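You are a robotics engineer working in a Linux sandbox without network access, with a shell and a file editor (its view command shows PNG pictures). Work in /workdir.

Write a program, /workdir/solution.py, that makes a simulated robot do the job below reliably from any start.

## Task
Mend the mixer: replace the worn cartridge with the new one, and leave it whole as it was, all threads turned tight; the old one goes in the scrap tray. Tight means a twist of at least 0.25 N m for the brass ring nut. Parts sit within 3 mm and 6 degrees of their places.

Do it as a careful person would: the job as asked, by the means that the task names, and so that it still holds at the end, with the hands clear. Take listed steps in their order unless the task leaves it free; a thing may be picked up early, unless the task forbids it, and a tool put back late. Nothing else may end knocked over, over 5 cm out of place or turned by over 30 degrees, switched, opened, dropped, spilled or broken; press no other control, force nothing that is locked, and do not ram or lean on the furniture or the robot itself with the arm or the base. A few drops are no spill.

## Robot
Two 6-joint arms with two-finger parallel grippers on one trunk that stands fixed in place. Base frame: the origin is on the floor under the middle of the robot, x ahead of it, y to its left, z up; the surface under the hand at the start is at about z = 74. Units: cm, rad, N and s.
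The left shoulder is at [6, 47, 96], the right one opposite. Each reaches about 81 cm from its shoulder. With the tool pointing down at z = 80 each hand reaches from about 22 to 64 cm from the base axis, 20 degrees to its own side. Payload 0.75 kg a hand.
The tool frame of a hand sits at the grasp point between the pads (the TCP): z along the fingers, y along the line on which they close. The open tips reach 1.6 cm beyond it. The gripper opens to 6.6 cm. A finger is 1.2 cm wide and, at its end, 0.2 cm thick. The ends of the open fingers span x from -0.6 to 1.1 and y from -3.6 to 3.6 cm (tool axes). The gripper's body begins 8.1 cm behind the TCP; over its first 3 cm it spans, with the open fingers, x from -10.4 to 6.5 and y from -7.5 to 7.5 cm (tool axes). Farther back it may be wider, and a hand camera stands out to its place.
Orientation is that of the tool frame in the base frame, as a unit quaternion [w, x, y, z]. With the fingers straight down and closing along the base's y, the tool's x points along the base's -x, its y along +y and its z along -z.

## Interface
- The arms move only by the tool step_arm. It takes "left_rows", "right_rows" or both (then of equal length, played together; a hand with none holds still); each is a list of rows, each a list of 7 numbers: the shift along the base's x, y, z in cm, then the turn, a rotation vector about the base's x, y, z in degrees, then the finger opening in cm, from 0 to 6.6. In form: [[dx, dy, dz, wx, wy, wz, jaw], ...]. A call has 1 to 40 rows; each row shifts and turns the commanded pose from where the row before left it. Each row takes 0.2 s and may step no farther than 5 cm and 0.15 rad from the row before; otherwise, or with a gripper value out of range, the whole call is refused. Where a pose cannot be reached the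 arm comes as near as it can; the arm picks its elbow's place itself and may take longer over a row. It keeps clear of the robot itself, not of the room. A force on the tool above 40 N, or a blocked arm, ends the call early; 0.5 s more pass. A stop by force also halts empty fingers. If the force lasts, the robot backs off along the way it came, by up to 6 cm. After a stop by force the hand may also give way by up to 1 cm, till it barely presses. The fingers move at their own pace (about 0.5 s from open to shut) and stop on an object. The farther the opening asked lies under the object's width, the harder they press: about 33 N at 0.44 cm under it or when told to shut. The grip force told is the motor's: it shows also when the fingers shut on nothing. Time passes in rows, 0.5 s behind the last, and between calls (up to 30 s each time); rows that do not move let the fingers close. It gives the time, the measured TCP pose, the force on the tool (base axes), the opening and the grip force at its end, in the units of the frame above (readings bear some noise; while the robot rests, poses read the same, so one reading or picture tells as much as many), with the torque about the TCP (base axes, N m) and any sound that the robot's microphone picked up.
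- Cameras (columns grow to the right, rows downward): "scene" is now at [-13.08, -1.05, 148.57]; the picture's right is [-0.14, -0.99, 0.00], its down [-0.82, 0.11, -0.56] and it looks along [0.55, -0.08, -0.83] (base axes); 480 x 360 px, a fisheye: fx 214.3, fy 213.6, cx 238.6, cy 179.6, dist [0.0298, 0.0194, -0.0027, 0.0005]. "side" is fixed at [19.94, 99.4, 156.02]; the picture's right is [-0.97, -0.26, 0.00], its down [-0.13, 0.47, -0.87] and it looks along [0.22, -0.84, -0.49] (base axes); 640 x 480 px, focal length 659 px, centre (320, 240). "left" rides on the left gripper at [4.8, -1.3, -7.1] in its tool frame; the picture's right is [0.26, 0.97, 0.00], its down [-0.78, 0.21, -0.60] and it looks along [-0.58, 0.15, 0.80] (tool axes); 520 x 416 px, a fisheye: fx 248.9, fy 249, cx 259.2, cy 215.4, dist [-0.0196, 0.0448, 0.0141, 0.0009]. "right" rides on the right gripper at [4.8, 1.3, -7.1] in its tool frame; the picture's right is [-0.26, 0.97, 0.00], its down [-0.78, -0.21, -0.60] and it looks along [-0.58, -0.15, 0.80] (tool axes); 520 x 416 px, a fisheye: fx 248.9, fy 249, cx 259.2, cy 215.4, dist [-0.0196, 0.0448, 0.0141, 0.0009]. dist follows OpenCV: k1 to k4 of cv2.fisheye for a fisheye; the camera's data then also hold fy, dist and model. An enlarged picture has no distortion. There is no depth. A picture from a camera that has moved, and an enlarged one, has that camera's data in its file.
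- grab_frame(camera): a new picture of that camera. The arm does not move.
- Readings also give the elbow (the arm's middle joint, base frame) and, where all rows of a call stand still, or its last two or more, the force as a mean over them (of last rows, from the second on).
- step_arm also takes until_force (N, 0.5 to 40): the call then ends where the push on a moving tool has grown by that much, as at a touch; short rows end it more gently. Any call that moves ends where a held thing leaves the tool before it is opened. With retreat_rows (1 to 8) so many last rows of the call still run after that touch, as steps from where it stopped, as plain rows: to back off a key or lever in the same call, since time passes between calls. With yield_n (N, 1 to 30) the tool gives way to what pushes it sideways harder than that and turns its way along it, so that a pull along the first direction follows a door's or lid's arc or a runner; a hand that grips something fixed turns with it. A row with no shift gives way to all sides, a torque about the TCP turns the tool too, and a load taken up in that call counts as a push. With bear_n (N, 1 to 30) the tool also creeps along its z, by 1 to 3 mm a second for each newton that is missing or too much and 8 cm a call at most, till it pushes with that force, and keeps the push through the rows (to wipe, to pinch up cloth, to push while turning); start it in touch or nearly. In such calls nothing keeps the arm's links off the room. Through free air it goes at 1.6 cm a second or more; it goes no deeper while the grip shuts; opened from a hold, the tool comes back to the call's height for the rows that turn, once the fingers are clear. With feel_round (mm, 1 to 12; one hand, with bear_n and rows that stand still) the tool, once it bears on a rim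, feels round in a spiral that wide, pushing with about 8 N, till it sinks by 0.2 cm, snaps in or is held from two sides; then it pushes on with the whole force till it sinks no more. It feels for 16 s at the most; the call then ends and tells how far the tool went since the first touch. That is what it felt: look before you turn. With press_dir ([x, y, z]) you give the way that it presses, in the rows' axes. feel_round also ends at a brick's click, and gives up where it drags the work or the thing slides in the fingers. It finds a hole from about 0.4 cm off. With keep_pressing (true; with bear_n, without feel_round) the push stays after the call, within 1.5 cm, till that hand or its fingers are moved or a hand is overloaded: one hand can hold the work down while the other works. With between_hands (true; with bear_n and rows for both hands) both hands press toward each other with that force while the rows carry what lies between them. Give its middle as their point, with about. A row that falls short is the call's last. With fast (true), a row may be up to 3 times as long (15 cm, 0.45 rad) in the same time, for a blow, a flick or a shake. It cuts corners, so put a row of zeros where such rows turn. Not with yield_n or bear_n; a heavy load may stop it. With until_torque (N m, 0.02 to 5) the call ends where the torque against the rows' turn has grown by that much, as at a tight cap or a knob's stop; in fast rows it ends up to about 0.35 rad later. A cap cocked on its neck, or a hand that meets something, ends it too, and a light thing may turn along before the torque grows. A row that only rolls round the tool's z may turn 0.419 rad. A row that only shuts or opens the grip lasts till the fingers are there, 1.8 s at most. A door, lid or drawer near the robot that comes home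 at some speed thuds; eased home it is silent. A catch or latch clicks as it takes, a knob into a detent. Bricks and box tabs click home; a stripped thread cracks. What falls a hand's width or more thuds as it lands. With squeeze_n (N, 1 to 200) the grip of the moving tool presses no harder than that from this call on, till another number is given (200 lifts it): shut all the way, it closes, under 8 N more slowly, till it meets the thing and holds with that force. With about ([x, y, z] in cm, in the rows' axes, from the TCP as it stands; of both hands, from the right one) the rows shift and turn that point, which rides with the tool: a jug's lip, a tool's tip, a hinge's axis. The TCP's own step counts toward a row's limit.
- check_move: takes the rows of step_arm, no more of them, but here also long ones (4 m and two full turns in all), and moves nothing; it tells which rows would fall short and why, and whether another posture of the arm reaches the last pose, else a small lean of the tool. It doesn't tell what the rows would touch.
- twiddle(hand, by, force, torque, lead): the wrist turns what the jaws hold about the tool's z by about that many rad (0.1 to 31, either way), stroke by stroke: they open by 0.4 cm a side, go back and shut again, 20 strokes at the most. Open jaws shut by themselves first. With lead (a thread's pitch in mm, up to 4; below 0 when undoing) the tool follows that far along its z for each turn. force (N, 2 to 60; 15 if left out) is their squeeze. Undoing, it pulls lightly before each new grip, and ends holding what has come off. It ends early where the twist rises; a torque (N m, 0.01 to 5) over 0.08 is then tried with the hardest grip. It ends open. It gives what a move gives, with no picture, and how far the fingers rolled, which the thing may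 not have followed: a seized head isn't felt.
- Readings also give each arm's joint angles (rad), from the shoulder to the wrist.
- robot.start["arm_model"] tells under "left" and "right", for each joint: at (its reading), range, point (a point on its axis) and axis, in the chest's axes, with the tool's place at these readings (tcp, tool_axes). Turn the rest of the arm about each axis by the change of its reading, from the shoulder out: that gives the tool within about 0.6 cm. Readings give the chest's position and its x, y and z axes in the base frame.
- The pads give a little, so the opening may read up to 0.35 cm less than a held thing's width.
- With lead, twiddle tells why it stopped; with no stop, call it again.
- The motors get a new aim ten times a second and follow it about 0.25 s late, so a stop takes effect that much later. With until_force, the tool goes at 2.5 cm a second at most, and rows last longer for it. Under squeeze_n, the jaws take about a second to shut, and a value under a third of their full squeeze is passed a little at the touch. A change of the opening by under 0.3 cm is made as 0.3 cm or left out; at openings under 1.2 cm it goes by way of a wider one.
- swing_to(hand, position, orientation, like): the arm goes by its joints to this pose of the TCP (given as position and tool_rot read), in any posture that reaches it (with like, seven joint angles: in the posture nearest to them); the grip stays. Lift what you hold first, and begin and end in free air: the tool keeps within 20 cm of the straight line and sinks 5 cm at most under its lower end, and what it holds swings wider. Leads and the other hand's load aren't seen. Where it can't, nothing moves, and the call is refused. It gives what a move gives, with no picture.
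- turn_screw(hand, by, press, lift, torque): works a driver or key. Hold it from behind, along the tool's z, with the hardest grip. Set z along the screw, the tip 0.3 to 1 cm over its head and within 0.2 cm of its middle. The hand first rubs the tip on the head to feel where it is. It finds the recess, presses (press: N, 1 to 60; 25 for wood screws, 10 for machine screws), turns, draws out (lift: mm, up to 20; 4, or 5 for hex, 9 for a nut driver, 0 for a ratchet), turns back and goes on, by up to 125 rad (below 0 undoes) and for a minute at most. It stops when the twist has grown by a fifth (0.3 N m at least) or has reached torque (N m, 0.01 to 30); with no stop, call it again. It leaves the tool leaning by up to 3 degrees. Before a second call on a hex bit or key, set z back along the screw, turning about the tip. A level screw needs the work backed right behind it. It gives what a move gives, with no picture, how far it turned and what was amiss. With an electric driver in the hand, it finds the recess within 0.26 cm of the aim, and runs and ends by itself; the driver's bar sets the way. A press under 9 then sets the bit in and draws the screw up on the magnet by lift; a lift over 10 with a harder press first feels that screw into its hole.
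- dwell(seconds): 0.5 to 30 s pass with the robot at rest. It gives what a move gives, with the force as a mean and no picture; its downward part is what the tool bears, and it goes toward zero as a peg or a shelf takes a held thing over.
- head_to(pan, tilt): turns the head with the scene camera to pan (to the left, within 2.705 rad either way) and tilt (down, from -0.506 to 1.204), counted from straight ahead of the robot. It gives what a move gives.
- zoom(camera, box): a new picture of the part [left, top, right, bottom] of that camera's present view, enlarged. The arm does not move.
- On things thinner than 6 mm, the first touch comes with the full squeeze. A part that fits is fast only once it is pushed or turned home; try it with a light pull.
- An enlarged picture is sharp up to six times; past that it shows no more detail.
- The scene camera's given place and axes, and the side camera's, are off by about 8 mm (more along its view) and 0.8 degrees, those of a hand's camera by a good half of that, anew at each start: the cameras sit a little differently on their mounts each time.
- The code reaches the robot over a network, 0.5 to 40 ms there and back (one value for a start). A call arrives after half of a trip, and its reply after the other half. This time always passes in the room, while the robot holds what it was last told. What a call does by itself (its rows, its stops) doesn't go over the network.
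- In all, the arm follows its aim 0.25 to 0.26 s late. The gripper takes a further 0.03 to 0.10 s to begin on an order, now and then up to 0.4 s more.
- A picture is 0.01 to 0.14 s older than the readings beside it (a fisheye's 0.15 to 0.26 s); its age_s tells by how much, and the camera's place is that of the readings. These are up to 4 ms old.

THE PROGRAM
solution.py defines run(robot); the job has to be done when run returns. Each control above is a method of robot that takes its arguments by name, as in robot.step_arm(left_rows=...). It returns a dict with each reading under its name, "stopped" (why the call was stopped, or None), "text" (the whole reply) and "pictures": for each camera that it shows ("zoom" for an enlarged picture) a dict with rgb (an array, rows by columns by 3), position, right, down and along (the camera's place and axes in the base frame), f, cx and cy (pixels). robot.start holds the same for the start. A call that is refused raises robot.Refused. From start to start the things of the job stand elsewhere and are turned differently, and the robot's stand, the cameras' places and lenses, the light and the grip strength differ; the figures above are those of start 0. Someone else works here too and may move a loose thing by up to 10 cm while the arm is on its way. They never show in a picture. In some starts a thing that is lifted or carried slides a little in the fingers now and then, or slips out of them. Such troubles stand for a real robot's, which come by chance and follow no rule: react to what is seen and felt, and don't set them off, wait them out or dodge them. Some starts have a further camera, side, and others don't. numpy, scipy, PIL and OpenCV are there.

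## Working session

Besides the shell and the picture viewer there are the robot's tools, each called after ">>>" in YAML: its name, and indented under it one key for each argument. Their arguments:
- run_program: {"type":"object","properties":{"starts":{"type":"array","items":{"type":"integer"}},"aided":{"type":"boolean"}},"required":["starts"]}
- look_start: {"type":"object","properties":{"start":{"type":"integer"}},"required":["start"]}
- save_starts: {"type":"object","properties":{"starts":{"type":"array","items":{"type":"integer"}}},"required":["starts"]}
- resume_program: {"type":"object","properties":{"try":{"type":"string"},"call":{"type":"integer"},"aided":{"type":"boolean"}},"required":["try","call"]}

Start 0 reads:
clock: 0.0
left_position: [28.6, 3.32, 105.8]
left_tool_rot: [-0.004, 0.003, 1.0, 0.007]
left_ft_force: [0.1, 0.2, -0.3]
left_wrist_torque: [0.04, 0.02, 0.02]
left_finger_gap: 6.61
left_gripper_force: 0.1
left_joint angles: [1.093, 0.532, 0.0, 0.805, 0.002, 1.822, 1.086]
left_elbow: [15.4, 28.91, 118.8]
right_position: [33.4, -25.14, 109.78]
right_tool_rot: [-0.005, -0.002, 1.0, -0.004]
right_ft_force: [-0.2, -1.2, 0.0]
right_wrist_torque: [-0.02, 0.07, 0.04]
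right_finger_gap: 6.61
right_gripper_force: 0.1
right_joint angles: [0.674, -0.014, 0.0, 1.461, 0.0, 1.709, 0.67]
right_elbow: [10.31, -43.51, 126.09]
chest position: [0.02, -0.01, 95.99]
chest axes: [[1.0, 0.0, 0.0], [0.0, 1.0, 0.0], [0.0, 0.0, 1.0]]
head pan, tilt: [-0.136, 0.977]
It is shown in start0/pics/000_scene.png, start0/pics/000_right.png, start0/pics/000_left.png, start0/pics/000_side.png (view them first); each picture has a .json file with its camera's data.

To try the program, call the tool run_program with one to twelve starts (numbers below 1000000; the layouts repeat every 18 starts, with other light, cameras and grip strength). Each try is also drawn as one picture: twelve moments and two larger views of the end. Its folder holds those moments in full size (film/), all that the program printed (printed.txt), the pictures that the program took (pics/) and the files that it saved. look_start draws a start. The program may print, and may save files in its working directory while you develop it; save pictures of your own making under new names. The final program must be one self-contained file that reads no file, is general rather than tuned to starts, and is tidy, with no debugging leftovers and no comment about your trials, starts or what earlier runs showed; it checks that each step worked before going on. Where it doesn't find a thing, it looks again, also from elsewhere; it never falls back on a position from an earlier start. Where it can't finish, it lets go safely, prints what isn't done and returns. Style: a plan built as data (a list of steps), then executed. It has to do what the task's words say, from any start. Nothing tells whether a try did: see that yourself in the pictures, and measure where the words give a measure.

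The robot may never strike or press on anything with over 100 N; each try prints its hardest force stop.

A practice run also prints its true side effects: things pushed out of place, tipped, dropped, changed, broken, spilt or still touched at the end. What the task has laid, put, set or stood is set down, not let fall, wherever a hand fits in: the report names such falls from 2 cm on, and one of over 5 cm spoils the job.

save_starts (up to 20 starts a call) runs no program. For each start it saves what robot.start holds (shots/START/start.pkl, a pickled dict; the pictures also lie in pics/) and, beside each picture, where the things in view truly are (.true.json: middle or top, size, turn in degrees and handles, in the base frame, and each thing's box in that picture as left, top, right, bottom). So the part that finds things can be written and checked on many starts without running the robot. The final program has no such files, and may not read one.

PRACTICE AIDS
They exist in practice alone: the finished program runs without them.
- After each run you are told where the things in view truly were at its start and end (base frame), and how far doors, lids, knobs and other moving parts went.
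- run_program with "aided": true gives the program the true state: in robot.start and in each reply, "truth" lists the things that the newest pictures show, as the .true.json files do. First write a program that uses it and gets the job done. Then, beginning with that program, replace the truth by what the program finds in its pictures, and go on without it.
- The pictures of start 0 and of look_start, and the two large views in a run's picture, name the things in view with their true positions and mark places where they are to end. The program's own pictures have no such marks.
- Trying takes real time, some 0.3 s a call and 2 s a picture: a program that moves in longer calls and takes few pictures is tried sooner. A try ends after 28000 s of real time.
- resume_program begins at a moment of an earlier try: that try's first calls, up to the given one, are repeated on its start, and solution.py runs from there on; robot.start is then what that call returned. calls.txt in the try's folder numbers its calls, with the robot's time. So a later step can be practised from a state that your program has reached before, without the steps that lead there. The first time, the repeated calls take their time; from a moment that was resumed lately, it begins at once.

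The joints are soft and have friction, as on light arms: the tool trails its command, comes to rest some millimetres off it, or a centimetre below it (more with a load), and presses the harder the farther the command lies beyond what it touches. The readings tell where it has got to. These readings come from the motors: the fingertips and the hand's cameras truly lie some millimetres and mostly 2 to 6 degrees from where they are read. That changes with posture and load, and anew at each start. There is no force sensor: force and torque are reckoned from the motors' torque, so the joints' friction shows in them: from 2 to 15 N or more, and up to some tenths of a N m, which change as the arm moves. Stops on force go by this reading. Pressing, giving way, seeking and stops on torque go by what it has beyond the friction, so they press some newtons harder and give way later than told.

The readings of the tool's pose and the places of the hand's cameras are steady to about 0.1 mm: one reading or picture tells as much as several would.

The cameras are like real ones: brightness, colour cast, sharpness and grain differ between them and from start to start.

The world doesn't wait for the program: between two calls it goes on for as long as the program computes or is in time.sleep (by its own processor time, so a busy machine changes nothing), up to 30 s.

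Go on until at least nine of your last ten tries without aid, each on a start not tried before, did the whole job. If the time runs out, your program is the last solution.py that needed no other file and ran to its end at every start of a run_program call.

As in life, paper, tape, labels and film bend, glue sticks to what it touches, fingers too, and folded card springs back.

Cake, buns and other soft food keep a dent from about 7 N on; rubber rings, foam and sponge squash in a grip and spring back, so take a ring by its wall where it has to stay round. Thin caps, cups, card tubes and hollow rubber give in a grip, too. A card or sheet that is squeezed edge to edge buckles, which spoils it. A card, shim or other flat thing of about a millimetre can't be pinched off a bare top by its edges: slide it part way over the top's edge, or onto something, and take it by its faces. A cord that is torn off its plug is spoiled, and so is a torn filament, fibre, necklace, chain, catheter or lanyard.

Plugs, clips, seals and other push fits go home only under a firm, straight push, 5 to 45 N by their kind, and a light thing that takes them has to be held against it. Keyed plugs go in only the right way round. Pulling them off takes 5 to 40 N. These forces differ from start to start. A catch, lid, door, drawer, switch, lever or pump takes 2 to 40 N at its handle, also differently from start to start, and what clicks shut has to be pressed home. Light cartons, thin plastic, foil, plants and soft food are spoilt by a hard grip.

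```bash
cd /workdir; ls -laR . | head -50; cat start0/pics/*.json | head -150; nproc; python3 -V
```

```text
.:
total 16
drwxr-xr-x  4 agent agent 4096 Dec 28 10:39 .
drwxr-xr-x 22 root  root  4096 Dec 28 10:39 ..
drwxr-xr-x  2 agent agent 4096 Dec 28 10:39 pics
drwxr-xr-x  3 agent agent 4096 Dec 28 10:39 start0

./pics:
total 8
drwxr-xr-x 2 agent agent 4096 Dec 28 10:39 .
drwxr-xr-x 4 agent agent 4096 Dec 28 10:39 ..

./start0:
total 12
drwxr-xr-x 3 agent agent 4096 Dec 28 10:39 .
drwxr-xr-x 4 agent agent 4096 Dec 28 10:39 ..
drwxr-xr-x 2 agent agent 4096 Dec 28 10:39 pics

./start0/pics:
total 1376
drwxr-xr-x 2 agent agent   4096 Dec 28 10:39 .
drwxr-xr-x 3 agent agent   4096 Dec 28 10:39 ..
-rw-r--r-- 1 agent agent    268 Jan  1  1970 000_left.json
-rw-r--r-- 1 agent agent 344724 Jan  1  1970 000_left.png
-rw-r--r-- 1 agent agent    274 Jan  1  1970 000_right.json
-rw-r--r-- 1 agent agent 302568 Jan  1  1970 000_right.png
-rw-r--r-- 1 agent agent    273 Jan  1  1970 000_scene.json
-rw-r--r-- 1 agent agent 252845 Jan  1  1970 000_scene.png
-rw-r--r-- 1 agent agent    193 Jan  1  1970 000_side.json
-rw-r--r-- 1 agent agent 477872 Jan  1  1970 000_side.png
{"position": [23.9, 2.01, 112.98], "right": [-0.2497, 0.9682, 0.0172], "down": [0.783, 0.1913, 0.5919], "along": [0.5697, 0.1613, -0.8059], "f": 248.9, "cx": 259.2, "cy": 215.4, "fy": 249.0, "dist": [-0.0196, 0.0448, 0.0141, 0.0009], "model": "fisheye", "age_s": 0.21}{"position": [28.67, -23.96, 116.91], "right": [0.2546, 0.967, -0.0107], "down": [0.7828, -0.1995, 0.5894], "along": [0.5678, -0.1585, -0.8077], "f": 248.9, "cx": 259.2, "cy": 215.4, "fy": 249.0, "dist": [-0.0196, 0.0448, 0.0141, 0.0009], "model": "fisheye", "age_s": 0.216}{"position": [-13.08, -1.05, 148.57], "right": [-0.1357, -0.9908, 0.0], "down": [-0.8216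, 0.1125, -0.5589], "along": [0.5537, -0.0758, -0.8293], "f": 214.3, "cx": 238.6, "cy": 179.6, "fy": 213.6, "dist": [0.0298, 0.0194, -0.0027, 0.0005], "model": "fisheye", "age_s": 0.23}{"position": [19.94, 99.4, 156.02], "right": [-0.9668, -0.2556, 0.0], "down": [-0.1252, 0.4737, -0.8718], "along": [0.2228, -0.8428, -0.49], "f": 659.4, "cx": 320.0, "cy": 240.0, "age_s": 0.04}2
Python 3.13.15
```

View /workdir/start0/pics/000_scene.png

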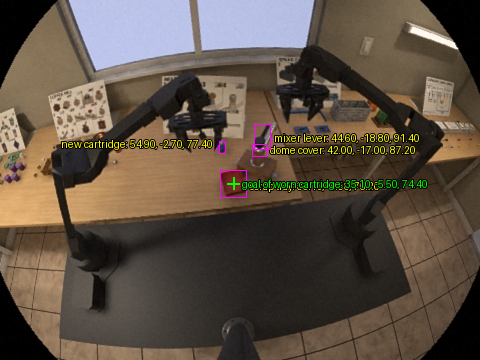

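View /workdir/start0/pics/000_right.png

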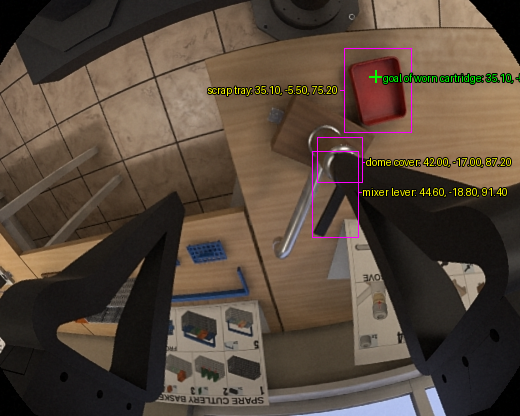

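View /workdir/start0/pics/000_left.png

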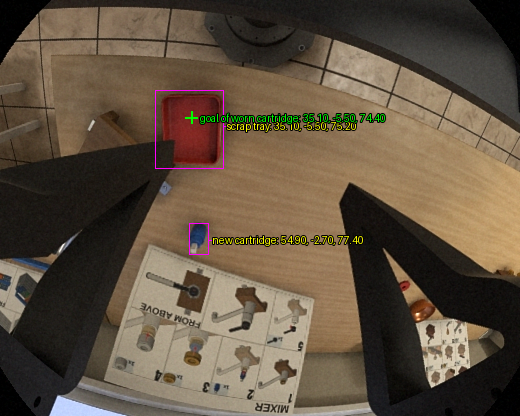

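View /workdir/start0/pics/000_side.png

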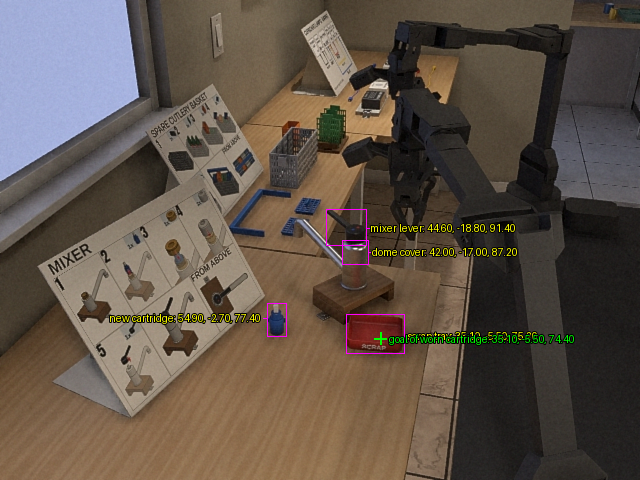

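>>> save_starts:
  starts: [0,1,2,3,4,5,6,7,8,9,10,11,12,13,14,15,16,17]

```text
shots/0: start.pkl, pics/000_scene.true.json, pics/000_right.true.json, pics/000_left.true.json, pics/000_side.true.json
shots/1: start.pkl, pics/000_scene.true.json, pics/000_right.true.json, pics/000_left.true.json, pics/000_side.true.json
shots/2: start.pkl, pics/000_scene.true.json, pics/000_right.true.json, pics/000_left.true.json, pics/000_side.true.json
shots/3: start.pkl, pics/000_scene.true.json, pics/000_right.true.json, pics/000_left.true.json, pics/000_side.true.json
shots/4: start.pkl, pics/000_scene.true.json, pics/000_right.true.json, pics/000_left.true.json, pics/000_side.true.json
shots/5: start.pkl, pics/000_scene.true.json, pics/000_right.true.json, pics/000_left.true.json, pics/000_side.true.json
shots/6: start.pkl, pics/000_scene.true.json, pics/000_right.true.json, pics/000_left.true.json, pics/000_side.true.json
shots/7: start.pkl, pics/000_scene.true.json, pics/000_right.true.json, pics/000_left.true.json, pics/000_side.true.json
shots/8: start.pkl, pics/000_scene.true.json, pics/000_right.true.json, pics/000_left.true.json, pics/000_side.true.json
shots/9: start.pkl, pics/000_scene.true.json, pics/000_right.true.json, pics/000_left.true.json, pics/000_side.true.json
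shots/10: start.pkl, pics/000_scene.true.json, pics/000_right.true.json, pics/000_left.true.json, pics/000_side.true.json
shots/11: start.pkl, pics/000_scene.true.json, pics/000_right.true.json, pics/000_left.true.json, pics/000_side.true.json
shots/12: start.pkl, pics/000_scene.true.json, pics/000_right.true.json, pics/000_left.true.json, pics/000_side.true.json
shots/13: start.pkl, pics/000_scene.true.json, pics/000_right.true.json, pics/000_left.true.json, pics/000_side.true.json
shots/14: start.pkl, pics/000_scene.true.json, pics/000_right.true.json, pics/000_left.true.json, pics/000_side.true.json
shots/15: start.pkl, pics/000_scene.true.json, pics/000_right.true.json, pics/000_left.true.json, pics/000_side.true.json
shots/16: start.pkl, pics/000_scene.true.json, pics/000_right.true.json, pics/000_left.true.json, pics/000_side.true.json
shots/17: start.pkl, pics/000_scene.true.json, pics/000_right.true.json, pics/000_left.true.json, pics/000_side.true.json
```

```bash
cd /workdir; ls shots/0 shots/0/pics; cat shots/0/pics/*.true.json; python3 -c "
import pickle
s=pickle.load(open('shots/0/start.pkl','rb'))
for k,v in s.items():
    if k=='pictures':
        for c,p in v.items(): print(c,{a:(b if a!='rgb' else b.shape) for a,b in p.items()})
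    else: print(k,':',v)
"
```

```text
shots/0:
pics
start.pkl

shots/0/pics:
000_left.json
000_left.png
000_left.true.json
000_right.json
000_right.png
000_right.true.json
000_scene.json
000_scene.png
000_scene.true.json
000_side.json
000_side.png
000_side.true.json
{"time_s": 0.0, "things": [{"name": "new cartridge", "centre": [54.9, -2.7, 77.4], "size": [3.0, 3.6, 6.8], "yaw": 103.0, "tilt": 0, "foot_top_z": [74.0, 80.8], "box": [189, 223, 208, 254]}, {"name": "dome cover", "centre": [42.0, -17.0, 87.2], "size": [5.2, 5.2, 4.0], "yaw": -125.0, "tilt": 0, "foot_top_z": [85.2, 89.2]}, {"name": "mixer lever", "centre": [44.6, -18.8, 91.4], "size": [4.2, 10.6, 3.8], "yaw": -125.0, "tilt": 0, "foot_top_z": [89.5, 93.3]}, {"name": "scrap tray", "top": [35.1, -5.5, 74.4], "size": [10.4, 8.4], "yaw": -173.0}, {"name": "scrap tray", "centre": [35.1, -5.5, 75.2], "size": [11.0, 9.0, 2.5], "yaw": -173.0, "tilt": 0, "foot_top_z": [74.0, 76.5], "box": [155, 90, 223, 168]}]}{"time_s": 0.0, "things": [{"name": "new cartridge", "centre": [54.9, -2.7, 77.4], "size": [3.0, 3.6, 6.8], "yaw": 103.0, "tilt": 0, "foot_top_z": [74.0, 80.8]}, {"name": "dome cover", "centre": [42.0, -17.0, 87.2], "size": [5.2, 5.2, 4.0], "yaw": -125.0, "tilt": 0, "foot_top_z": [85.2, 89.2], "box": [317, 137, 362, 182]}, {"name": "mixer lever", "centre": [44.6, -18.8, 91.4], "size": [4.2, 10.6, 3.8], "yaw": -125.0, "tilt": 0, "foot_top_z": [89.5, 93.3], "box": [312, 151, 358, 237]}, {"name": "scrap tray", "top": [35.1, -5.5, 74.4], "size": [10.4, 8.4], "yaw": -173.0}, {"name": "scrap tray", "centre": [35.1, -5.5, 75.2], "size": [11.0, 9.0, 2.5], "yaw": -173.0, "tilt": 0, "foot_top_z": [74.0, 76.5], "box": [344, 48, 411, 132]}]}{"time_s": 0.0, "things": [{"name": "new cartridge", "centre": [54.9, -2.7, 77.4],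 "size": [3.0, 3.6, 6.8], "yaw": 103.0, "tilt": 0, "foot_top_z": [74.0, 80.8], "box": [219, 141, 225, 153]}, {"name": "dome cover", "centre": [42.0, -17.0, 87.2], "size": [5.2, 5.2, 4.0], "yaw": -125.0, "tilt": 0, "foot_top_z": [85.2, 89.2], "box": [252, 144, 266, 156]}, {"name": "mixer lever", "centre": [44.6, -18.8, 91.4], "size": [4.2, 10.6, 3.8], "yaw": -125.0, "tilt": 0, "foot_top_z": [89.5, 93.3], "box": [254, 124, 270, 149]}, {"name": "scrap tray", "top": [35.1, -5.5, 74.4], "size": [10.4, 8.4], "yaw": -173.0}, {"name": "scrap tray", "centre": [35.1, -5.5, 75.2], "size": [11.0, 9.0, 2.5], "yaw": -173.0, "tilt": 0, "foot_top_z": [74.0, 76.5], "box": [220, 170, 246, 197]}]}{"time_s": 0.0, "things": [{"name": "new cartridge", "centre": [54.9, -2.7, 77.4], "size": [3.0, 3.6, 6.8], "yaw": 103.0, "tilt": 0, "foot_top_z": [74.0, 80.8], "box": [267, 303, 286, 336]}, {"name": "dome cover", "centre": [42.0, -17.0, 87.2], "size": [5.2, 5.2, 4.0], "yaw": -125.0, "tilt": 0, "foot_top_z": [85.2, 89.2], "box": [342, 240, 368, 264]}, {"name": "mixer lever", "centre": [44.6, -18.8, 91.4], "size": [4.2, 10.6, 3.8], "yaw": -125.0, "tilt": 0, "foot_top_z": [89.5, 93.3], "box": [326, 209, 366, 245]}, {"name": "scrap tray", "top": [35.1, -5.5, 74.4], "size": [10.4, 8.4], "yaw": -173.0}, {"name": "scrap tray", "centre": [35.1, -5.5, 75.2], "size": [11.0, 9.0, 2.5], "yaw": -173.0, "tilt": 0, "foot_top_z": [74.0, 76.5], "box": [346, 314, 404, 353]}]}stopped : None
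text : clock: 0.0
left_position: [28.6, 3.32, 105.8]
left_tool_rot: [-0.004, 0.003, 1.0, 0.007]
left_ft_force: [0.1, 0.2, -0.3]
left_wrist_torque: [0.04, 0.02, 0.02]
left_finger_gap: 6.61
left_gripper_force: 0.1
left_joint angles: [1.093, 0.532, 0.0, 0.805, 0.002, 1.822, 1.086]
left_elbow: [15.4, 28.91, 118.8]
right_position: [33.4, -25.14, 109.78]
right_tool_rot: [-0.005, -0.002, 1.0, -0.004]
right_ft_force: [-0.2, -1.2, 0.0]
right_wrist_torque: [-0.02, 0.07, 0.04]
right_finger_gap: 6.61
right_gripper_force: 0.1
right_joint angles: [0.674, -0.014, 0.0, 1.461, 0.0, 1.709, 0.67]
right_elbow: [10.31, -43.51, 126.09]
chest position: [0.02, -0.01, 95.99]
chest axes: [[1.0, 0.0, 0.0], [0.0, 1.0, 0.0], [0.0, 0.0, 1.0]]
head pan, tilt: [-0.136, 0.977]
clock : 0.0
left_position : [28.6, 3.32, 105.8]
left_tool_rot : [-0.004, 0.003, 1.0, 0.007]
left_ft_force : [0.1, 0.2, -0.3]
left_wrist_torque : [0.04, 0.02, 0.02]
left_finger_gap : 6.61
left_gripper_force : 0.1
left_joint angles : [1.093, 0.532, 0.0, 0.805, 0.002, 1.822, 1.086]
left_elbow : [15.4, 28.91, 118.8]
right_position : [33.4, -25.14, 109.78]
right_tool_rot : [-0.005, -0.002, 1.0, -0.004]
right_ft_force : [-0.2, -1.2, 0.0]
right_wrist_torque : [-0.02, 0.07, 0.04]
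right_finger_gap : 6.61
right_gripper_force : 0.1
right_joint angles : [0.674, -0.014, 0.0, 1.461, 0.0, 1.709, 0.67]
right_elbow : [10.31, -43.51, 126.09]
chest position : [0.02, -0.01, 95.99]
chest axes : [[1.0, 0.0, 0.0], [0.0, 1.0, 0.0], [0.0, 0.0, 1.0]]
head pan, tilt : [-0.136, 0.977]
scene {'position': array([-13.08,  -1.05, 148.57]), 'right': array([-0.1357, -0.9908,  0.    ]), 'down': array([-0.8216,  0.1125, -0.5589]), 'along': array([ 0.5537, -0.0758, -0.8293]), 'f': 214.3, 'cx': 238.6, 'cy': 179.6, 'fy': 213.6, 'dist': array([ 0.0298,  0.0194, -0.0027,  0.0005]), 'model': 'fisheye', 'age_s': 0.23, 'rgb': (360, 480, 3)}
right {'position': array([ 28.67, -23.96, 116.91]), 'right': array([ 0.2546,  0.967 , -0.0107]), 'down': array([ 0.7828, -0.1995,  0.5894]), 'along': array([ 0.5678, -0.1585, -0.8077]), 'f': 248.9, 'cx': 259.2, 'cy': 215.4, 'fy': 249.0, 'dist': array([-0.0196,  0.0448,  0.0141,  0.0009]), 'model': 'fisheye', 'age_s': 0.216, 'rgb': (416, 520, 3)}
left {'position': array([ 23.9 ,   2.01, 112.98]), 'right': array([-0.2497,  0.9682,  0.0172]), 'down': array([0.783 , 0.1913, 0.5919]), 'along': array([ 0.5697,  0.1613, -0.8059]), 'f': 248.9, 'cx': 259.2, 'cy': 215.4, 'fy': 249.0, 'dist': array([-0.0196,  0.0448,  0.0141,  0.0009]), 'model': 'fisheye', 'age_s': 0.21, 'rgb': (416, 520, 3)}
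side {'position': array([ 19.94,  99.4 , 156.02]), 'right': array([-0.9668, -0.2556,  0.    ]), 'down': array([-0.1252,  0.4737, -0.8718]), 'along': array([ 0.2228, -0.8428, -0.49  ]), 'f': 659.4, 'cx': 320.0, 'cy': 240.0, 'age_s': 0.04, 'rgb': (480, 640, 3)}
arm_model : {'left': {'at': [1.09205, 0.53198, 0.00017, 0.80495, 0.00244, 1.82177, 1.08629], 'range': [[-3.05433, 3.05433], [-1.81514, 1.22173], [0.0, 0.0], [0.03491, 3.10669], [-3.05433, 3.05433], [-1.8326, 2.19911], [-3.05433, 3.05433]], 'point': [[6.0, 47.0, -4.81], [6.0, 47.0, 0.0], [6.0, 47.0, 0.0], [15.37, 28.94, 22.83], [24.33, 11.67, 27.47], [28.82, 3.03, 29.78], [28.71, 3.18, 19.31]], 'axis': [[0.0, 0.0, -1.0], [0.8876, 0.4606, 0.0], [0.0, 0.0, 0.0], [0.8876, 0.4606, 0.0], [-0.4481, 0.8634, -0.2317], [0.8879, 0.4601, -0.0024], [0.01, -0.0141, 0.9999]], 'slides': [False, False, False, False, False, False, False], 'tcp': [28.62, 3.32, 9.81], 'tool_axes': [[-0.9999, 0.0056, 0.0093], [0.0057, 0.9999, 0.0141], [-0.0092, 0.0141, -0.9999]]}, 'right': {'at': [0.67335, -0.01326, 0.00017, 1.46119, -0.00017, 1.70815, 0.66986], 'range': [[-3.05433, 3.05433], [-1.81514, 1.22173], [0.0, 0.0], [0.03491, 3.10669], [-3.05433, 3.05433], [-1.8326, 2.19911], [-3.05433, 3.05433]], 'point': [[6.0, -47.0, -4.8], [6.0, -47.0, 0.0], [6.0, -47.0, 0.0], [10.34, -43.54, 30.08], [25.86, -31.16, 32.53], [33.62, -24.97, 33.75], [33.5, -25.07, 23.28]], 'axis': [[0.0, 0.0, 1.0], [-0.6236, 0.7818, 0.0], [0.0, 0.0, 0.0], [-0.6236, 0.7818, 0.0], [0.7759, 0.6189, 0.1226], [-0.6236, 0.7818, -0.0001], [-0.0112, -0.0091, -0.9999]], 'slides': [False, False, False, False, False, False, False], 'tcp': [33.4, -25.15, 13.78], 'tool_axes': [[-0.9999, -0.0026, 0.0105], [-0.0027, 1.0, -0.0091], [-0.0104, -0.0091, -0.9999]]}}
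```

```bash
cd /workdir; python3 -c "
import pickle,json,glob
for i in range(18):
    s=pickle.load(open(f'shots/{i}/start.pkl','rb'))
    T={}
    for f in glob.glob(f'shots/{i}/pics/*.true.json'):
        j=json.load(open(f))
        for t in (j if isinstance(j,list) else j.get('things',j)):
            T[t['name']]=t
    print(i,list(s['pictures']),s['left_position'],s['right_position'],s['head pan, tilt'] if 'head pan, tilt' in s else '')
    for n,t in T.items(): print('    ',{k:v for k,v in t.items() if k!='box'})
"; pip list 2>/dev/null
```

```text
0 ['scene', 'right', 'left', 'side'] [28.6, 3.32, 105.8] [33.4, -25.14, 109.78] [-0.136, 0.977]
     {'name': 'new cartridge', 'centre': [54.9, -2.7, 77.4], 'size': [3.0, 3.6, 6.8], 'yaw': 103.0, 'tilt': 0, 'foot_top_z': [74.0, 80.8]}
     {'name': 'dome cover', 'centre': [42.0, -17.0, 87.2], 'size': [5.2, 5.2, 4.0], 'yaw': -125.0, 'tilt': 0, 'foot_top_z': [85.2, 89.2]}
     {'name': 'mixer lever', 'centre': [44.6, -18.8, 91.4], 'size': [4.2, 10.6, 3.8], 'yaw': -125.0, 'tilt': 0, 'foot_top_z': [89.5, 93.3]}
     {'name': 'scrap tray', 'centre': [35.1, -5.5, 75.2], 'size': [11.0, 9.0, 2.5], 'yaw': -173.0, 'tilt': 0, 'foot_top_z': [74.0, 76.5]}
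1 ['scene', 'right', 'left', 'side'] [32.2, 14.46, 105.88] [31.95, -15.06, 105.94] [0.375, 0.988]
     {'name': 'new cartridge', 'centre': [39.6, 12.3, 77.4], 'size': [3.0, 3.6, 6.8], 'yaw': 63.0, 'tilt': 0, 'foot_top_z': [74.0, 80.8]}
     {'name': 'dome cover', 'centre': [37.0, -7.0, 87.2], 'size': [5.2, 5.2, 4.0], 'yaw': -125.0, 'tilt': 0, 'foot_top_z': [85.2, 89.2]}
     {'name': 'mixer lever', 'centre': [39.6, -8.8, 91.4], 'size': [4.2, 10.6, 3.8], 'yaw': -125.0, 'tilt': 0, 'foot_top_z': [89.5, 93.3]}
     {'name': 'scrap tray', 'centre': [44.2, 25.9, 75.2], 'size': [11.0, 9.0, 2.5], 'yaw': -67.0, 'tilt': 0, 'foot_top_z': [74.0, 76.5]}
     {'name': 'tap leaflet', 'centre': [68.6, 21.0, 87.3], 'size': [42.0, 19.3, 26.5], 'yaw': -76.0, 'tilt': 0, 'foot_top_z': [74.0, 100.5]}
2 ['scene', 'right', 'left', 'side'] [27.8, 7.69, 109.96] [32.42, -13.86, 105.92] [-0.311, 1.197]
     {'name': 'new cartridge', 'centre': [37.5, 15.6, 77.4], 'size': [3.0, 3.6, 6.8], 'yaw': 39.0, 'tilt': 0, 'foot_top_z': [74.0, 80.8]}
     {'name': 'dome cover', 'centre': [42.0, -7.0, 87.2], 'size': [5.2, 5.2, 4.0], 'yaw': -125.0, 'tilt': 0, 'foot_top_z': [85.2, 89.2]}
     {'name': 'mixer lever', 'centre': [44.6, -8.8, 91.4], 'size': [4.2, 10.6, 3.8], 'yaw': -125.0, 'tilt': 0, 'foot_top_z': [89.5, 93.3]}
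     {'name': 'scrap tray', 'centre': [51.9, 14.5, 75.2], 'size': [11.0, 9.0, 2.5], 'yaw': 75.0, 'tilt': 0, 'foot_top_z': [74.0, 76.5]}
3 ['scene', 'right', 'left', 'side'] [28.12, 6.54, 105.81] [30.17, -18.45, 110.95] [0.461, 0.634]
     {'name': 'new cartridge', 'centre': [39.1, 6.5, 77.4], 'size': [3.0, 3.6, 6.8], 'yaw': -81.0, 'tilt': 0, 'foot_top_z': [74.0, 80.8]}
     {'name': 'dome cover', 'centre': [47.0, -12.0, 87.2], 'size': [5.2, 5.2, 4.0], 'yaw': -125.0, 'tilt': 0, 'foot_top_z': [85.2, 89.2]}
     {'name': 'mixer lever', 'centre': [49.6, -13.8, 91.4], 'size': [4.2, 10.6, 3.8], 'yaw': -125.0, 'tilt': 0, 'foot_top_z': [89.5, 93.3]}
     {'name': 'scrap tray', 'centre': [55.6, 17.9, 75.2], 'size': [11.0, 9.0, 2.5], 'yaw': 94.0, 'tilt': 0, 'foot_top_z': [74.0, 76.5]}
4 ['scene', 'right', 'left', 'side'] [27.58, 8.78, 109.01] [33.89, -24.45, 105.98] [-0.129, 1.014]
     {'name': 'new cartridge', 'centre': [33.8, 0.0, 77.4], 'size': [3.0, 3.6, 6.8], 'yaw': -139.0, 'tilt': 0, 'foot_top_z': [74.0, 80.8]}
     {'name': 'dome cover', 'centre': [42.0, -12.0, 87.2], 'size': [5.2, 5.2, 4.0], 'yaw': -125.0, 'tilt': 0, 'foot_top_z': [85.2, 89.2]}
     {'name': 'mixer lever', 'centre': [44.6, -13.8, 91.4], 'size': [4.2, 10.6, 3.8], 'yaw': -125.0, 'tilt': 0, 'foot_top_z': [89.5, 93.3]}
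     {'name': 'scrap tray', 'centre': [48.1, 7.8, 75.2], 'size': [11.0, 9.0, 2.5], 'yaw': -122.0, 'tilt': 0, 'foot_top_z': [74.0, 76.5]}
5 ['scene', 'right', 'left', 'side'] [26.52, 11.58, 108.19] [31.54, -15.74, 105.95] [0.367, 0.625]
     {'name': 'new cartridge', 'centre': [32.0, 11.2, 77.4], 'size': [3.0, 3.6, 6.8], 'yaw': -74.0, 'tilt': 0, 'foot_top_z': [74.0, 80.8]}
     {'name': 'dome cover', 'centre': [37.0, -7.0, 87.2], 'size': [5.2, 5.2, 4.0], 'yaw': -125.0, 'tilt': 0, 'foot_top_z': [85.2, 89.2]}
     {'name': 'mixer lever', 'centre': [39.6, -8.8, 91.4], 'size': [4.2, 10.6, 3.8], 'yaw': -125.0, 'tilt': 0, 'foot_top_z': [89.5, 93.3]}
     {'name': 'scrap tray', 'centre': [45.5, 16.5, 75.2], 'size': [11.0, 9.0, 2.5], 'yaw': 46.0, 'tilt': 0, 'foot_top_z': [74.0, 76.5]}
6 ['scene', 'right', 'left', 'side'] [28.86, -0.08, 105.76] [33.16, -25.36, 109.44] [-0.508, 0.476]
     {'name': 'new cartridge', 'centre': [56.8, -3.6, 77.4], 'size': [3.0, 3.6, 6.8], 'yaw': 146.0, 'tilt': 0, 'foot_top_z': [74.0, 80.8]}
     {'name': 'dome cover', 'centre': [47.0, -22.0, 87.2], 'size': [5.2, 5.2, 4.0], 'yaw': -125.0, 'tilt': 0, 'foot_top_z': [85.2, 89.2]}
     {'name': 'mixer lever', 'centre': [49.6, -23.8, 91.4], 'size': [4.2, 10.6, 3.8], 'yaw': -125.0, 'tilt': 0, 'foot_top_z': [89.5, 93.3]}
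     {'name': 'scrap tray', 'centre': [45.5, 9.1, 75.2], 'size': [11.0, 9.0, 2.5], 'yaw': -83.0, 'tilt': 0, 'foot_top_z': [74.0, 76.5]}
7 ['scene', 'right', 'left', 'side'] [28.82, 0.85, 105.74] [40.74, -34.82, 106.03] [0.332, 1.201]
     {'name': 'new cartridge', 'centre': [28.6, -12.2, 77.4], 'size': [3.0, 3.6, 6.8], 'yaw': -22.0, 'tilt': 0, 'foot_top_z': [74.0, 80.8]}
     {'name': 'dome cover', 'centre': [42.0, -17.0, 87.2], 'size': [5.2, 5.2, 4.0], 'yaw': -125.0, 'tilt': 0, 'foot_top_z': [85.2, 89.2]}
     {'name': 'mixer lever', 'centre': [44.6, -18.8, 91.4], 'size': [4.2, 10.6, 3.8], 'yaw': -125.0, 'tilt': 0, 'foot_top_z': [89.5, 93.3]}
     {'name': 'scrap tray', 'centre': [33.5, -1.4, 75.2], 'size': [11.0, 9.0, 2.5], 'yaw': 113.0, 'tilt': 0, 'foot_top_z': [74.0, 76.5]}
     {'name': 'fork grid', 'centre': [63.5, -58.0, 75.3], 'size': [5.4, 8.5, 2.6], 'yaw': 0.0, 'tilt': 0, 'foot_top_z': [74.0, 76.6]}
     {'name': 'tap leaflet', 'centre': [61.6, 16.5, 87.3], 'size': [42.0, 19.3, 26.5], 'yaw': -91.0, 'tilt': 0, 'foot_top_z': [74.0, 100.5]}
8 ['scene', 'right', 'left', 'side'] [28.06, 6.83, 105.79] [35.02, -22.77, 105.92] [0.232, 0.778]
     {'name': 'new cartridge', 'centre': [52.0, 5.7, 77.4], 'size': [3.0, 3.6, 6.8], 'yaw': -135.0, 'tilt': 0, 'foot_top_z': [74.0, 80.8]}
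     {'name': 'dome cover', 'centre': [42.0, -12.0, 87.2], 'size': [5.2, 5.2, 4.0], 'yaw': -125.0, 'tilt': 0, 'foot_top_z': [85.2, 89.2]}
     {'name': 'mixer lever', 'centre': [44.6, -13.8, 91.4], 'size': [4.2, 10.6, 3.8], 'yaw': -125.0, 'tilt': 0, 'foot_top_z': [89.5, 93.3]}
     {'name': 'scrap tray', 'centre': [39.8, 26.1, 75.2], 'size': [11.0, 9.0, 2.5], 'yaw': -90.0, 'tilt': 0, 'foot_top_z': [74.0, 76.5]}
9 ['scene', 'right', 'left', 'side'] [27.87, 7.49, 105.88] [30.13, -18.35, 108.04] [0.105, 1.042]
     {'name': 'new cartridge', 'centre': [47.6, -2.9, 77.4], 'size': [3.0, 3.6, 6.8], 'yaw': 107.0, 'tilt': 0, 'foot_top_z': [74.0, 80.8]}
     {'name': 'dome cover', 'centre': [47.0, -17.0, 87.2], 'size': [5.2, 5.2, 4.0], 'yaw': -125.0, 'tilt': 0, 'foot_top_z': [85.2, 89.2]}
     {'name': 'mixer lever', 'centre': [49.6, -18.8, 91.4], 'size': [4.2, 10.6, 3.8], 'yaw': -125.0, 'tilt': 0, 'foot_top_z': [89.5, 93.3]}
     {'name': 'scrap tray', 'centre': [51.5, 9.3, 75.2], 'size': [11.0, 9.0, 2.5], 'yaw': -88.0, 'tilt': 0, 'foot_top_z': [74.0, 76.5]}
10 ['scene', 'right', 'left', 'side'] [27.78, 7.79, 105.86] [26.39, -11.68, 108.63] [0.52, 1.159]
     {'name': 'new cartridge', 'centre': [30.4, -2.9, 77.4], 'size': [3.0, 3.6, 6.8], 'yaw': -35.0, 'tilt': 0, 'foot_top_z': [74.0, 80.8]}
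     {'name': 'dome cover', 'centre': [42.0, -7.0, 87.2], 'size': [5.2, 5.2, 4.0], 'yaw': -125.0, 'tilt': 0, 'foot_top_z': [85.2, 89.2]}
     {'name': 'mixer lever', 'centre': [44.6, -8.8, 91.4], 'size': [4.2, 10.6, 3.8], 'yaw': -125.0, 'tilt': 0, 'foot_top_z': [89.5, 93.3]}
     {'name': 'scrap tray', 'centre': [33.8, 15.6, 75.2], 'size': [11.0, 9.0, 2.5], 'yaw': 158.0, 'tilt': 0, 'foot_top_z': [74.0, 76.5]}
11 ['scene', 'right', 'left', 'side'] [28.29, 5.46, 105.8] [29.61, -19.21, 109.37] [-0.33, 0.562]
     {'name': 'new cartridge', 'centre': [27.2, 0.8, 77.4], 'size': [3.0, 3.6, 6.8], 'yaw': -165.0, 'tilt': 0, 'foot_top_z': [74.0, 80.8]}
     {'name': 'dome cover', 'centre': [37.0, -12.0, 87.2], 'size': [5.2, 5.2, 4.0], 'yaw': -125.0, 'tilt': 0, 'foot_top_z': [85.2, 89.2]}
     {'name': 'mixer lever', 'centre': [39.6, -13.8, 91.4], 'size': [4.2, 10.6, 3.8], 'yaw': -125.0, 'tilt': 0, 'foot_top_z': [89.5, 93.3]}
     {'name': 'scrap tray', 'centre': [38.4, 26.7, 75.2], 'size': [11.0, 9.0, 2.5], 'yaw': -80.0, 'tilt': 0, 'foot_top_z': [74.0, 76.5]}
     {'name': 'tap leaflet', 'centre': [61.6, 10.3, 87.3], 'size': [42.0, 19.3, 26.5], 'yaw': -75.0, 'tilt': 0, 'foot_top_z': [74.0, 100.5]}
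12 ['scene', 'right', 'left', 'side'] [28.57, 3.99, 105.78] [28.47, -30.65, 118.61] [0.354, 0.892]
     {'name': 'new cartridge', 'centre': [50.0, -7.0, 77.4], 'size': [3.0, 3.6, 6.8], 'yaw': 0.0, 'tilt': 0, 'foot_top_z': [74.0, 80.8]}
     {'name': 'dome cover', 'centre': [42.0, -22.0, 87.2], 'size': [5.2, 5.2, 4.0], 'yaw': -125.0, 'tilt': 0, 'foot_top_z': [85.2, 89.2]}
     {'name': 'mixer lever', 'centre': [44.6, -23.8, 91.4], 'size': [4.2, 10.6, 3.8], 'yaw': -125.0, 'tilt': 0, 'foot_top_z': [89.5, 93.3]}
     {'name': 'scrap tray', 'centre': [35.3, 11.3, 75.2], 'size': [11.0, 9.0, 2.5], 'yaw': -78.0, 'tilt': 0, 'foot_top_z': [74.0, 76.5]}
13 ['scene', 'right', 'left', 'side'] [27.88, 7.63, 105.82] [28.96, -20.32, 112.19] [-0.326, 1.112]
     {'name': 'new cartridge', 'centre': [34.7, 1.6, 77.4], 'size': [3.0, 3.6, 6.8], 'yaw': -159.0, 'tilt': 0, 'foot_top_z': [74.0, 80.8]}
     {'name': 'dome cover', 'centre': [42.0, -12.0, 87.2], 'size': [5.2, 5.2, 4.0], 'yaw': -125.0, 'tilt': 0, 'foot_top_z': [85.2, 89.2]}
     {'name': 'mixer lever', 'centre': [44.6, -13.8, 91.4], 'size': [4.2, 10.6, 3.8], 'yaw': -125.0, 'tilt': 0, 'foot_top_z': [89.5, 93.3]}
     {'name': 'scrap tray', 'centre': [32.7, 18.7, 75.2], 'size': [11.0, 9.0, 2.5], 'yaw': -94.0, 'tilt': 0, 'foot_top_z': [74.0, 76.5]}
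14 ['scene', 'right', 'left', 'side'] [39.67, 47.1, 111.88] [34.3, -33.11, 112.45] [-0.34, 1.11]
     {'name': 'new cartridge', 'centre': [35.8, -7.9, 77.4], 'size': [3.0, 3.6, 6.8], 'yaw': 76.0, 'tilt': 0, 'foot_top_z': [74.0, 80.8]}
     {'name': 'dome cover', 'centre': [42.0, -22.0, 87.2], 'size': [5.2, 5.2, 4.0], 'yaw': -125.0, 'tilt': 0, 'foot_top_z': [85.2, 89.2]}
     {'name': 'mixer lever', 'centre': [44.6, -23.8, 91.4], 'size': [4.2, 10.6, 3.8], 'yaw': -125.0, 'tilt': 0, 'foot_top_z': [89.5, 93.3]}
     {'name': 'scrap tray', 'top': [34.2, 3.1, 74.4], 'size': [10.4, 8.4], 'yaw': 106.0}
     {'name': 'dome nut', 'centre': [56.0, 47.0, 75.0], 'size': [2.6, 2.6, 2.0], 'yaw': 90.0, 'tilt': 0, 'foot_top_z': [74.0, 76.0]}
     {'name': 'ring burr', 'centre': [56.0, 54.5, 75.0], 'size': [5.4, 5.4, 2.0], 'yaw': -90.0, 'tilt': 0, 'foot_top_z': [74.0, 76.0]}
     {'name': 'burr shaft', 'centre': [55.5, 63.0, 79.8], 'size': [3.4, 3.4, 11.7], 'yaw': -90.0, 'tilt': 0, 'foot_top_z': [74.0, 85.7]}
15 ['scene', 'right', 'left', 'side'] [28.57, 3.75, 105.78] [28.18, -21.47, 113.47] [0.436, 0.73]
     {'name': 'new cartridge', 'centre': [47.9, 7.1, 77.4], 'size': [3.0, 3.6, 6.8], 'yaw': -83.0, 'tilt': 0, 'foot_top_z': [74.0, 80.8]}
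     {'name': 'dome cover', 'centre': [47.0, -17.0, 87.2], 'size': [5.2, 5.2, 4.0], 'yaw': -125.0, 'tilt': 0, 'foot_top_z': [85.2, 89.2]}
     {'name': 'mixer lever', 'centre': [49.6, -18.8, 91.4], 'size': [4.2, 10.6, 3.8], 'yaw': -125.0, 'tilt': 0, 'foot_top_z': [89.5, 93.3]}
     {'name': 'scrap tray', 'centre': [51.9, 19.5, 75.2], 'size': [11.0, 9.0, 2.5], 'yaw': 119.0, 'tilt': 0, 'foot_top_z': [74.0, 76.5]}
16 ['scene', 'right', 'left', 'side'] [28.12, 6.69, 105.82] [28.41, -21.04, 112.71] [-0.161, 0.468]
     {'name': 'new cartridge', 'centre': [52.3, -4.3, 77.4], 'size': [3.0, 3.6, 6.8], 'yaw': 48.0, 'tilt': 0, 'foot_top_z': [74.0, 80.8]}
     {'name': 'dome cover', 'centre': [47.0, -17.0, 87.2], 'size': [5.2, 5.2, 4.0], 'yaw': -125.0, 'tilt': 0, 'foot_top_z': [85.2, 89.2]}
     {'name': 'mixer lever', 'centre': [49.6, -18.8, 91.4], 'size': [4.2, 10.6, 3.8], 'yaw': -125.0, 'tilt': 0, 'foot_top_z': [89.5, 93.3]}
     {'name': 'scrap tray', 'centre': [52.3, 10.7, 75.2], 'size': [11.0, 9.0, 2.5], 'yaw': -129.0, 'tilt': 0, 'foot_top_z': [74.0, 76.5]}
17 ['scene', 'right', 'left', 'side'] [28.09, 6.67, 108.0] [36.18, -30.48, 109.1] [-0.105, 0.75]
     {'name': 'new cartridge', 'centre': [29.0, -8.5, 77.4], 'size': [3.0, 3.6, 6.8], 'yaw': 59.0, 'tilt': 0, 'foot_top_z': [74.0, 80.8]}
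     {'name': 'dome cover', 'centre': [42.0, -12.0, 87.2], 'size': [5.2, 5.2, 4.0], 'yaw': -125.0, 'tilt': 0, 'foot_top_z': [85.2, 89.2]}
     {'name': 'mixer lever', 'centre': [44.6, -13.8, 91.4], 'size': [4.2, 10.6, 3.8], 'yaw': -125.0, 'tilt': 0, 'foot_top_z': [89.5, 93.3]}
     {'name': 'scrap tray', 'centre': [43.9, 7.4, 75.2], 'size': [11.0, 9.0, 2.5], 'yaw': 71.0, 'tilt': 0, 'foot_top_z': [74.0, 76.5]}
```

```bash
cd /workdir; cat > solution.py <<'EOF'
def run(robot):
    import numpy as np
    from PIL import Image
    def z(cam, box, name):
        r = robot.zoom(camera=cam, box=box)
        p = r['pictures']['zoom']
        print(name, {k:(v if k!='rgb' else v.shape) for k,v in p.items()})
        print(r['text'])
        Image.fromarray(p['rgb']).save(name+'.png')
    z('side',[30,170,280,420],'z_card')
    z('side',[60,200,180,320],'z_card1')
    z('side',[140,190,260,310],'z_card2')
    z('side',[70,280,190,400],'z_card3')
    z('side',[290,200,410,330],'z_mixer')
    z('side',[240,285,320,350],'z_cart')
    z('left',[100,230,320,416],'z_card_l')
    z('left',[160,200,240,270],'z_cart_l')
    z('right',[260,90,390,260],'z_mixer_r')
    z('scene',[160,70,250,140],'z_card_s')
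    z('scene',[215,115,295,200],'z_mixer_s')
EOF
```

```text
(no output)
```

>>> run_program:
  starts: [0]
  aided: true

```text
start 0: the program ran to its end; ended at 2 s after 11 calls; force stops 0; side effects: none; picture: runs/002_start0/film.png
truly, at the start (base frame, cm): new cartridge middle [54.9, -2.7, 77.4], turned 103.0 degrees; dome cover middle [42.0, -17.0, 87.2], turned -125.0 degrees; mixer lever middle [44.6, -18.8, 91.4], turned -125.0 degrees; scrap tray top [35.1, -5.5, 74.4], turned -173.0 degrees; scrap tray middle [35.1, -5.5, 75.2], turned -173.0 degrees
truly, at the end (base frame, cm): new cartridge middle [54.9, -2.7, 77.4], turned 103.0 degrees; dome cover middle [42.0, -17.0, 87.2], turned -125.0 degrees; mixer lever middle [44.6, -18.8, 91.4], turned -125.0 degrees; scrap tray top [35.1, -5.5, 74.4], turned -173.0 degrees; scrap tray middle [35.1, -5.5, 75.2], turned -173.0 degrees
 cy of its own
z_card3 {'position': array([ 19.94,  99.4 , 156.02]), 'right': array([-0.9668, -0.2556,  0.    ]), 'down': array([-0.1252,  0.4737, -0.8718]), 'along': array([ 0.2228, -0.8428, -0.49  ]), 'f': 2637.6, 'cx': 1080.0, 'cy': -160.0, 'age_s': 0.019, 'rgb': (480, 640, 3)}
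4.00 times; it has an f, cx and cy of its own
z_mixer {'position': array([ 19.94,  99.4 , 156.02]), 'right': array([-0.9668, -0.2556,  0.    ]), 'down': array([-0.1252,  0.4737, -0.8718]), 'along': array([ 0.2228, -0.8428, -0.49  ]), 'f': 2434.7, 'cx': 209.2, 'cy': 147.7, 'age_s': 0.017, 'rgb': (480, 640, 3)}
3.69 times; it has an f, cx and cy of its own
z_cart {'position': array([ 19.94,  99.4 , 156.02]), 'right': array([-0.9668, -0.2556,  0.    ]), 'down': array([-0.1252,  0.4737, -0.8718]), 'along': array([ 0.2228, -0.8428, -0.49  ]), 'f': 4869.4, 'cx': 615.4, 'cy': -332.3, 'age_s': 0.028, 'rgb': (480, 640, 3)}
7.38 times; it has an f, cx and cy of its own
z_card_l {'position': array([ 23.86,   2.05, 113.08]), 'right': array([-0.2494,  0.9682,  0.0191]), 'down': array([0.7841, 0.1903, 0.5908]), 'along': array([ 0.5684,  0.1623, -0.8066]), 'f': 410.2, 'cx': 389.3, 'cy': 2.4, 'age_s': 0.196, 'rgb': (520, 520, 3)}
1.65 times; it has an f, cx and cy of its own
z_cart_l {'position': array([ 23.86,   2.05, 113.08]), 'right': array([-0.2494,  0.9682,  0.0191]), 'down': array([0.7841, 0.1903, 0.5908]), 'along': array([ 0.5684,  0.1623, -0.8066]), 'f': 1478.4, 'cx': 634.6, 'cy': 133.5, 'age_s': 0.217, 'rgb': (520, 520, 3)}
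5.94 times; it has an f, cx and cy of its own
z_mixer_r {'position': array([ 28.65, -23.98, 116.93]), 'right': array([ 0.2545,  0.967 , -0.0127]), 'down': array([ 0.7839, -0.1986,  0.5881]), 'along': array([ 0.5662, -0.1596, -0.8086]), 'f': 639.4, 'cx': 54.4, 'cy': 391.6, 'age_s': 0.19, 'rgb': (520, 520, 3)}
2.57 times; it has an f, cx and cy of its own
z_card_s {'position': array([-13.08,  -1.05, 148.57]), 'right': array([-0.1357, -0.9908,  0.    ]), 'down': array([-0.8216,  0.1125, -0.5589]), 'along': array([ 0.5537, -0.0758, -0.8293]), 'f': 1011.7, 'cx': 421.5, 'cy': 629.7, 'age_s': 0.208, 'rgb': (480, 480, 3)}
4.72 times; it has an f, cx and cy of its own
z_mixer_s {'position': array([-13.08,  -1.05, 148.57]), 'right': array([-0.1357, -0.9908,  0.    ]), 'down': array([-0.8216,  0.1125, -0.5589]), 'along': array([ 0.5537, -0.0758, -0.8293]), 'f': 1153.2, 'cx': 145.8, 'cy': 366.8, 'age_s': 0.212, 'rgb': (480, 480, 3)}
5.38 times; it has an f, cx and cy of its own
```

```bash
cd /workdir; ls -R runs/002_start0; cat runs/002_start0/calls.txt
```

```text
runs/002_start0:
calls.txt
film
film.png
pics
printed.txt
solution.py
z_card.png
z_card1.png
z_card2.png
z_card3.png
z_card_l.png
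z_card_s.png
z_cart.png
z_cart_l.png
z_mixer.png
z_mixer_r.png
z_mixer_s.png

runs/002_start0/film:
00_0s.png
01_0s.png
02_0s.png
03_0s.png
04_0s.png
05_0s.png
06_2s.png
07_2s.png
08_2s.png
09_2s.png
10_2s.png
11_2s.png

runs/002_start0/pics:
000_left.json
000_left.png
000_right.json
000_right.png
000_scene.json
000_scene.png
000_side.json
000_side.png
001_zoom.json
001_zoom.png
002_zoom.json
002_zoom.png
003_zoom.json
003_zoom.png
004_zoom.json
004_zoom.png
005_zoom.json
005_zoom.png
006_zoom.json
006_zoom.png
007_zoom.json
007_zoom.png
008_zoom.json
008_zoom.png
009_zoom.json
009_zoom.png
010_zoom.json
010_zoom.png
011_zoom.json
011_zoom.png
1 0.1 s zoom
2 0.3 s zoom
3 0.6 s zoom
4 0.8 s zoom
5 1.0 s zoom
6 1.2 s zoom
7 1.5 s zoom
8 1.7 s zoom
9 1.9 s zoom
10 2.2 s zoom
11 2.3 s zoom
```

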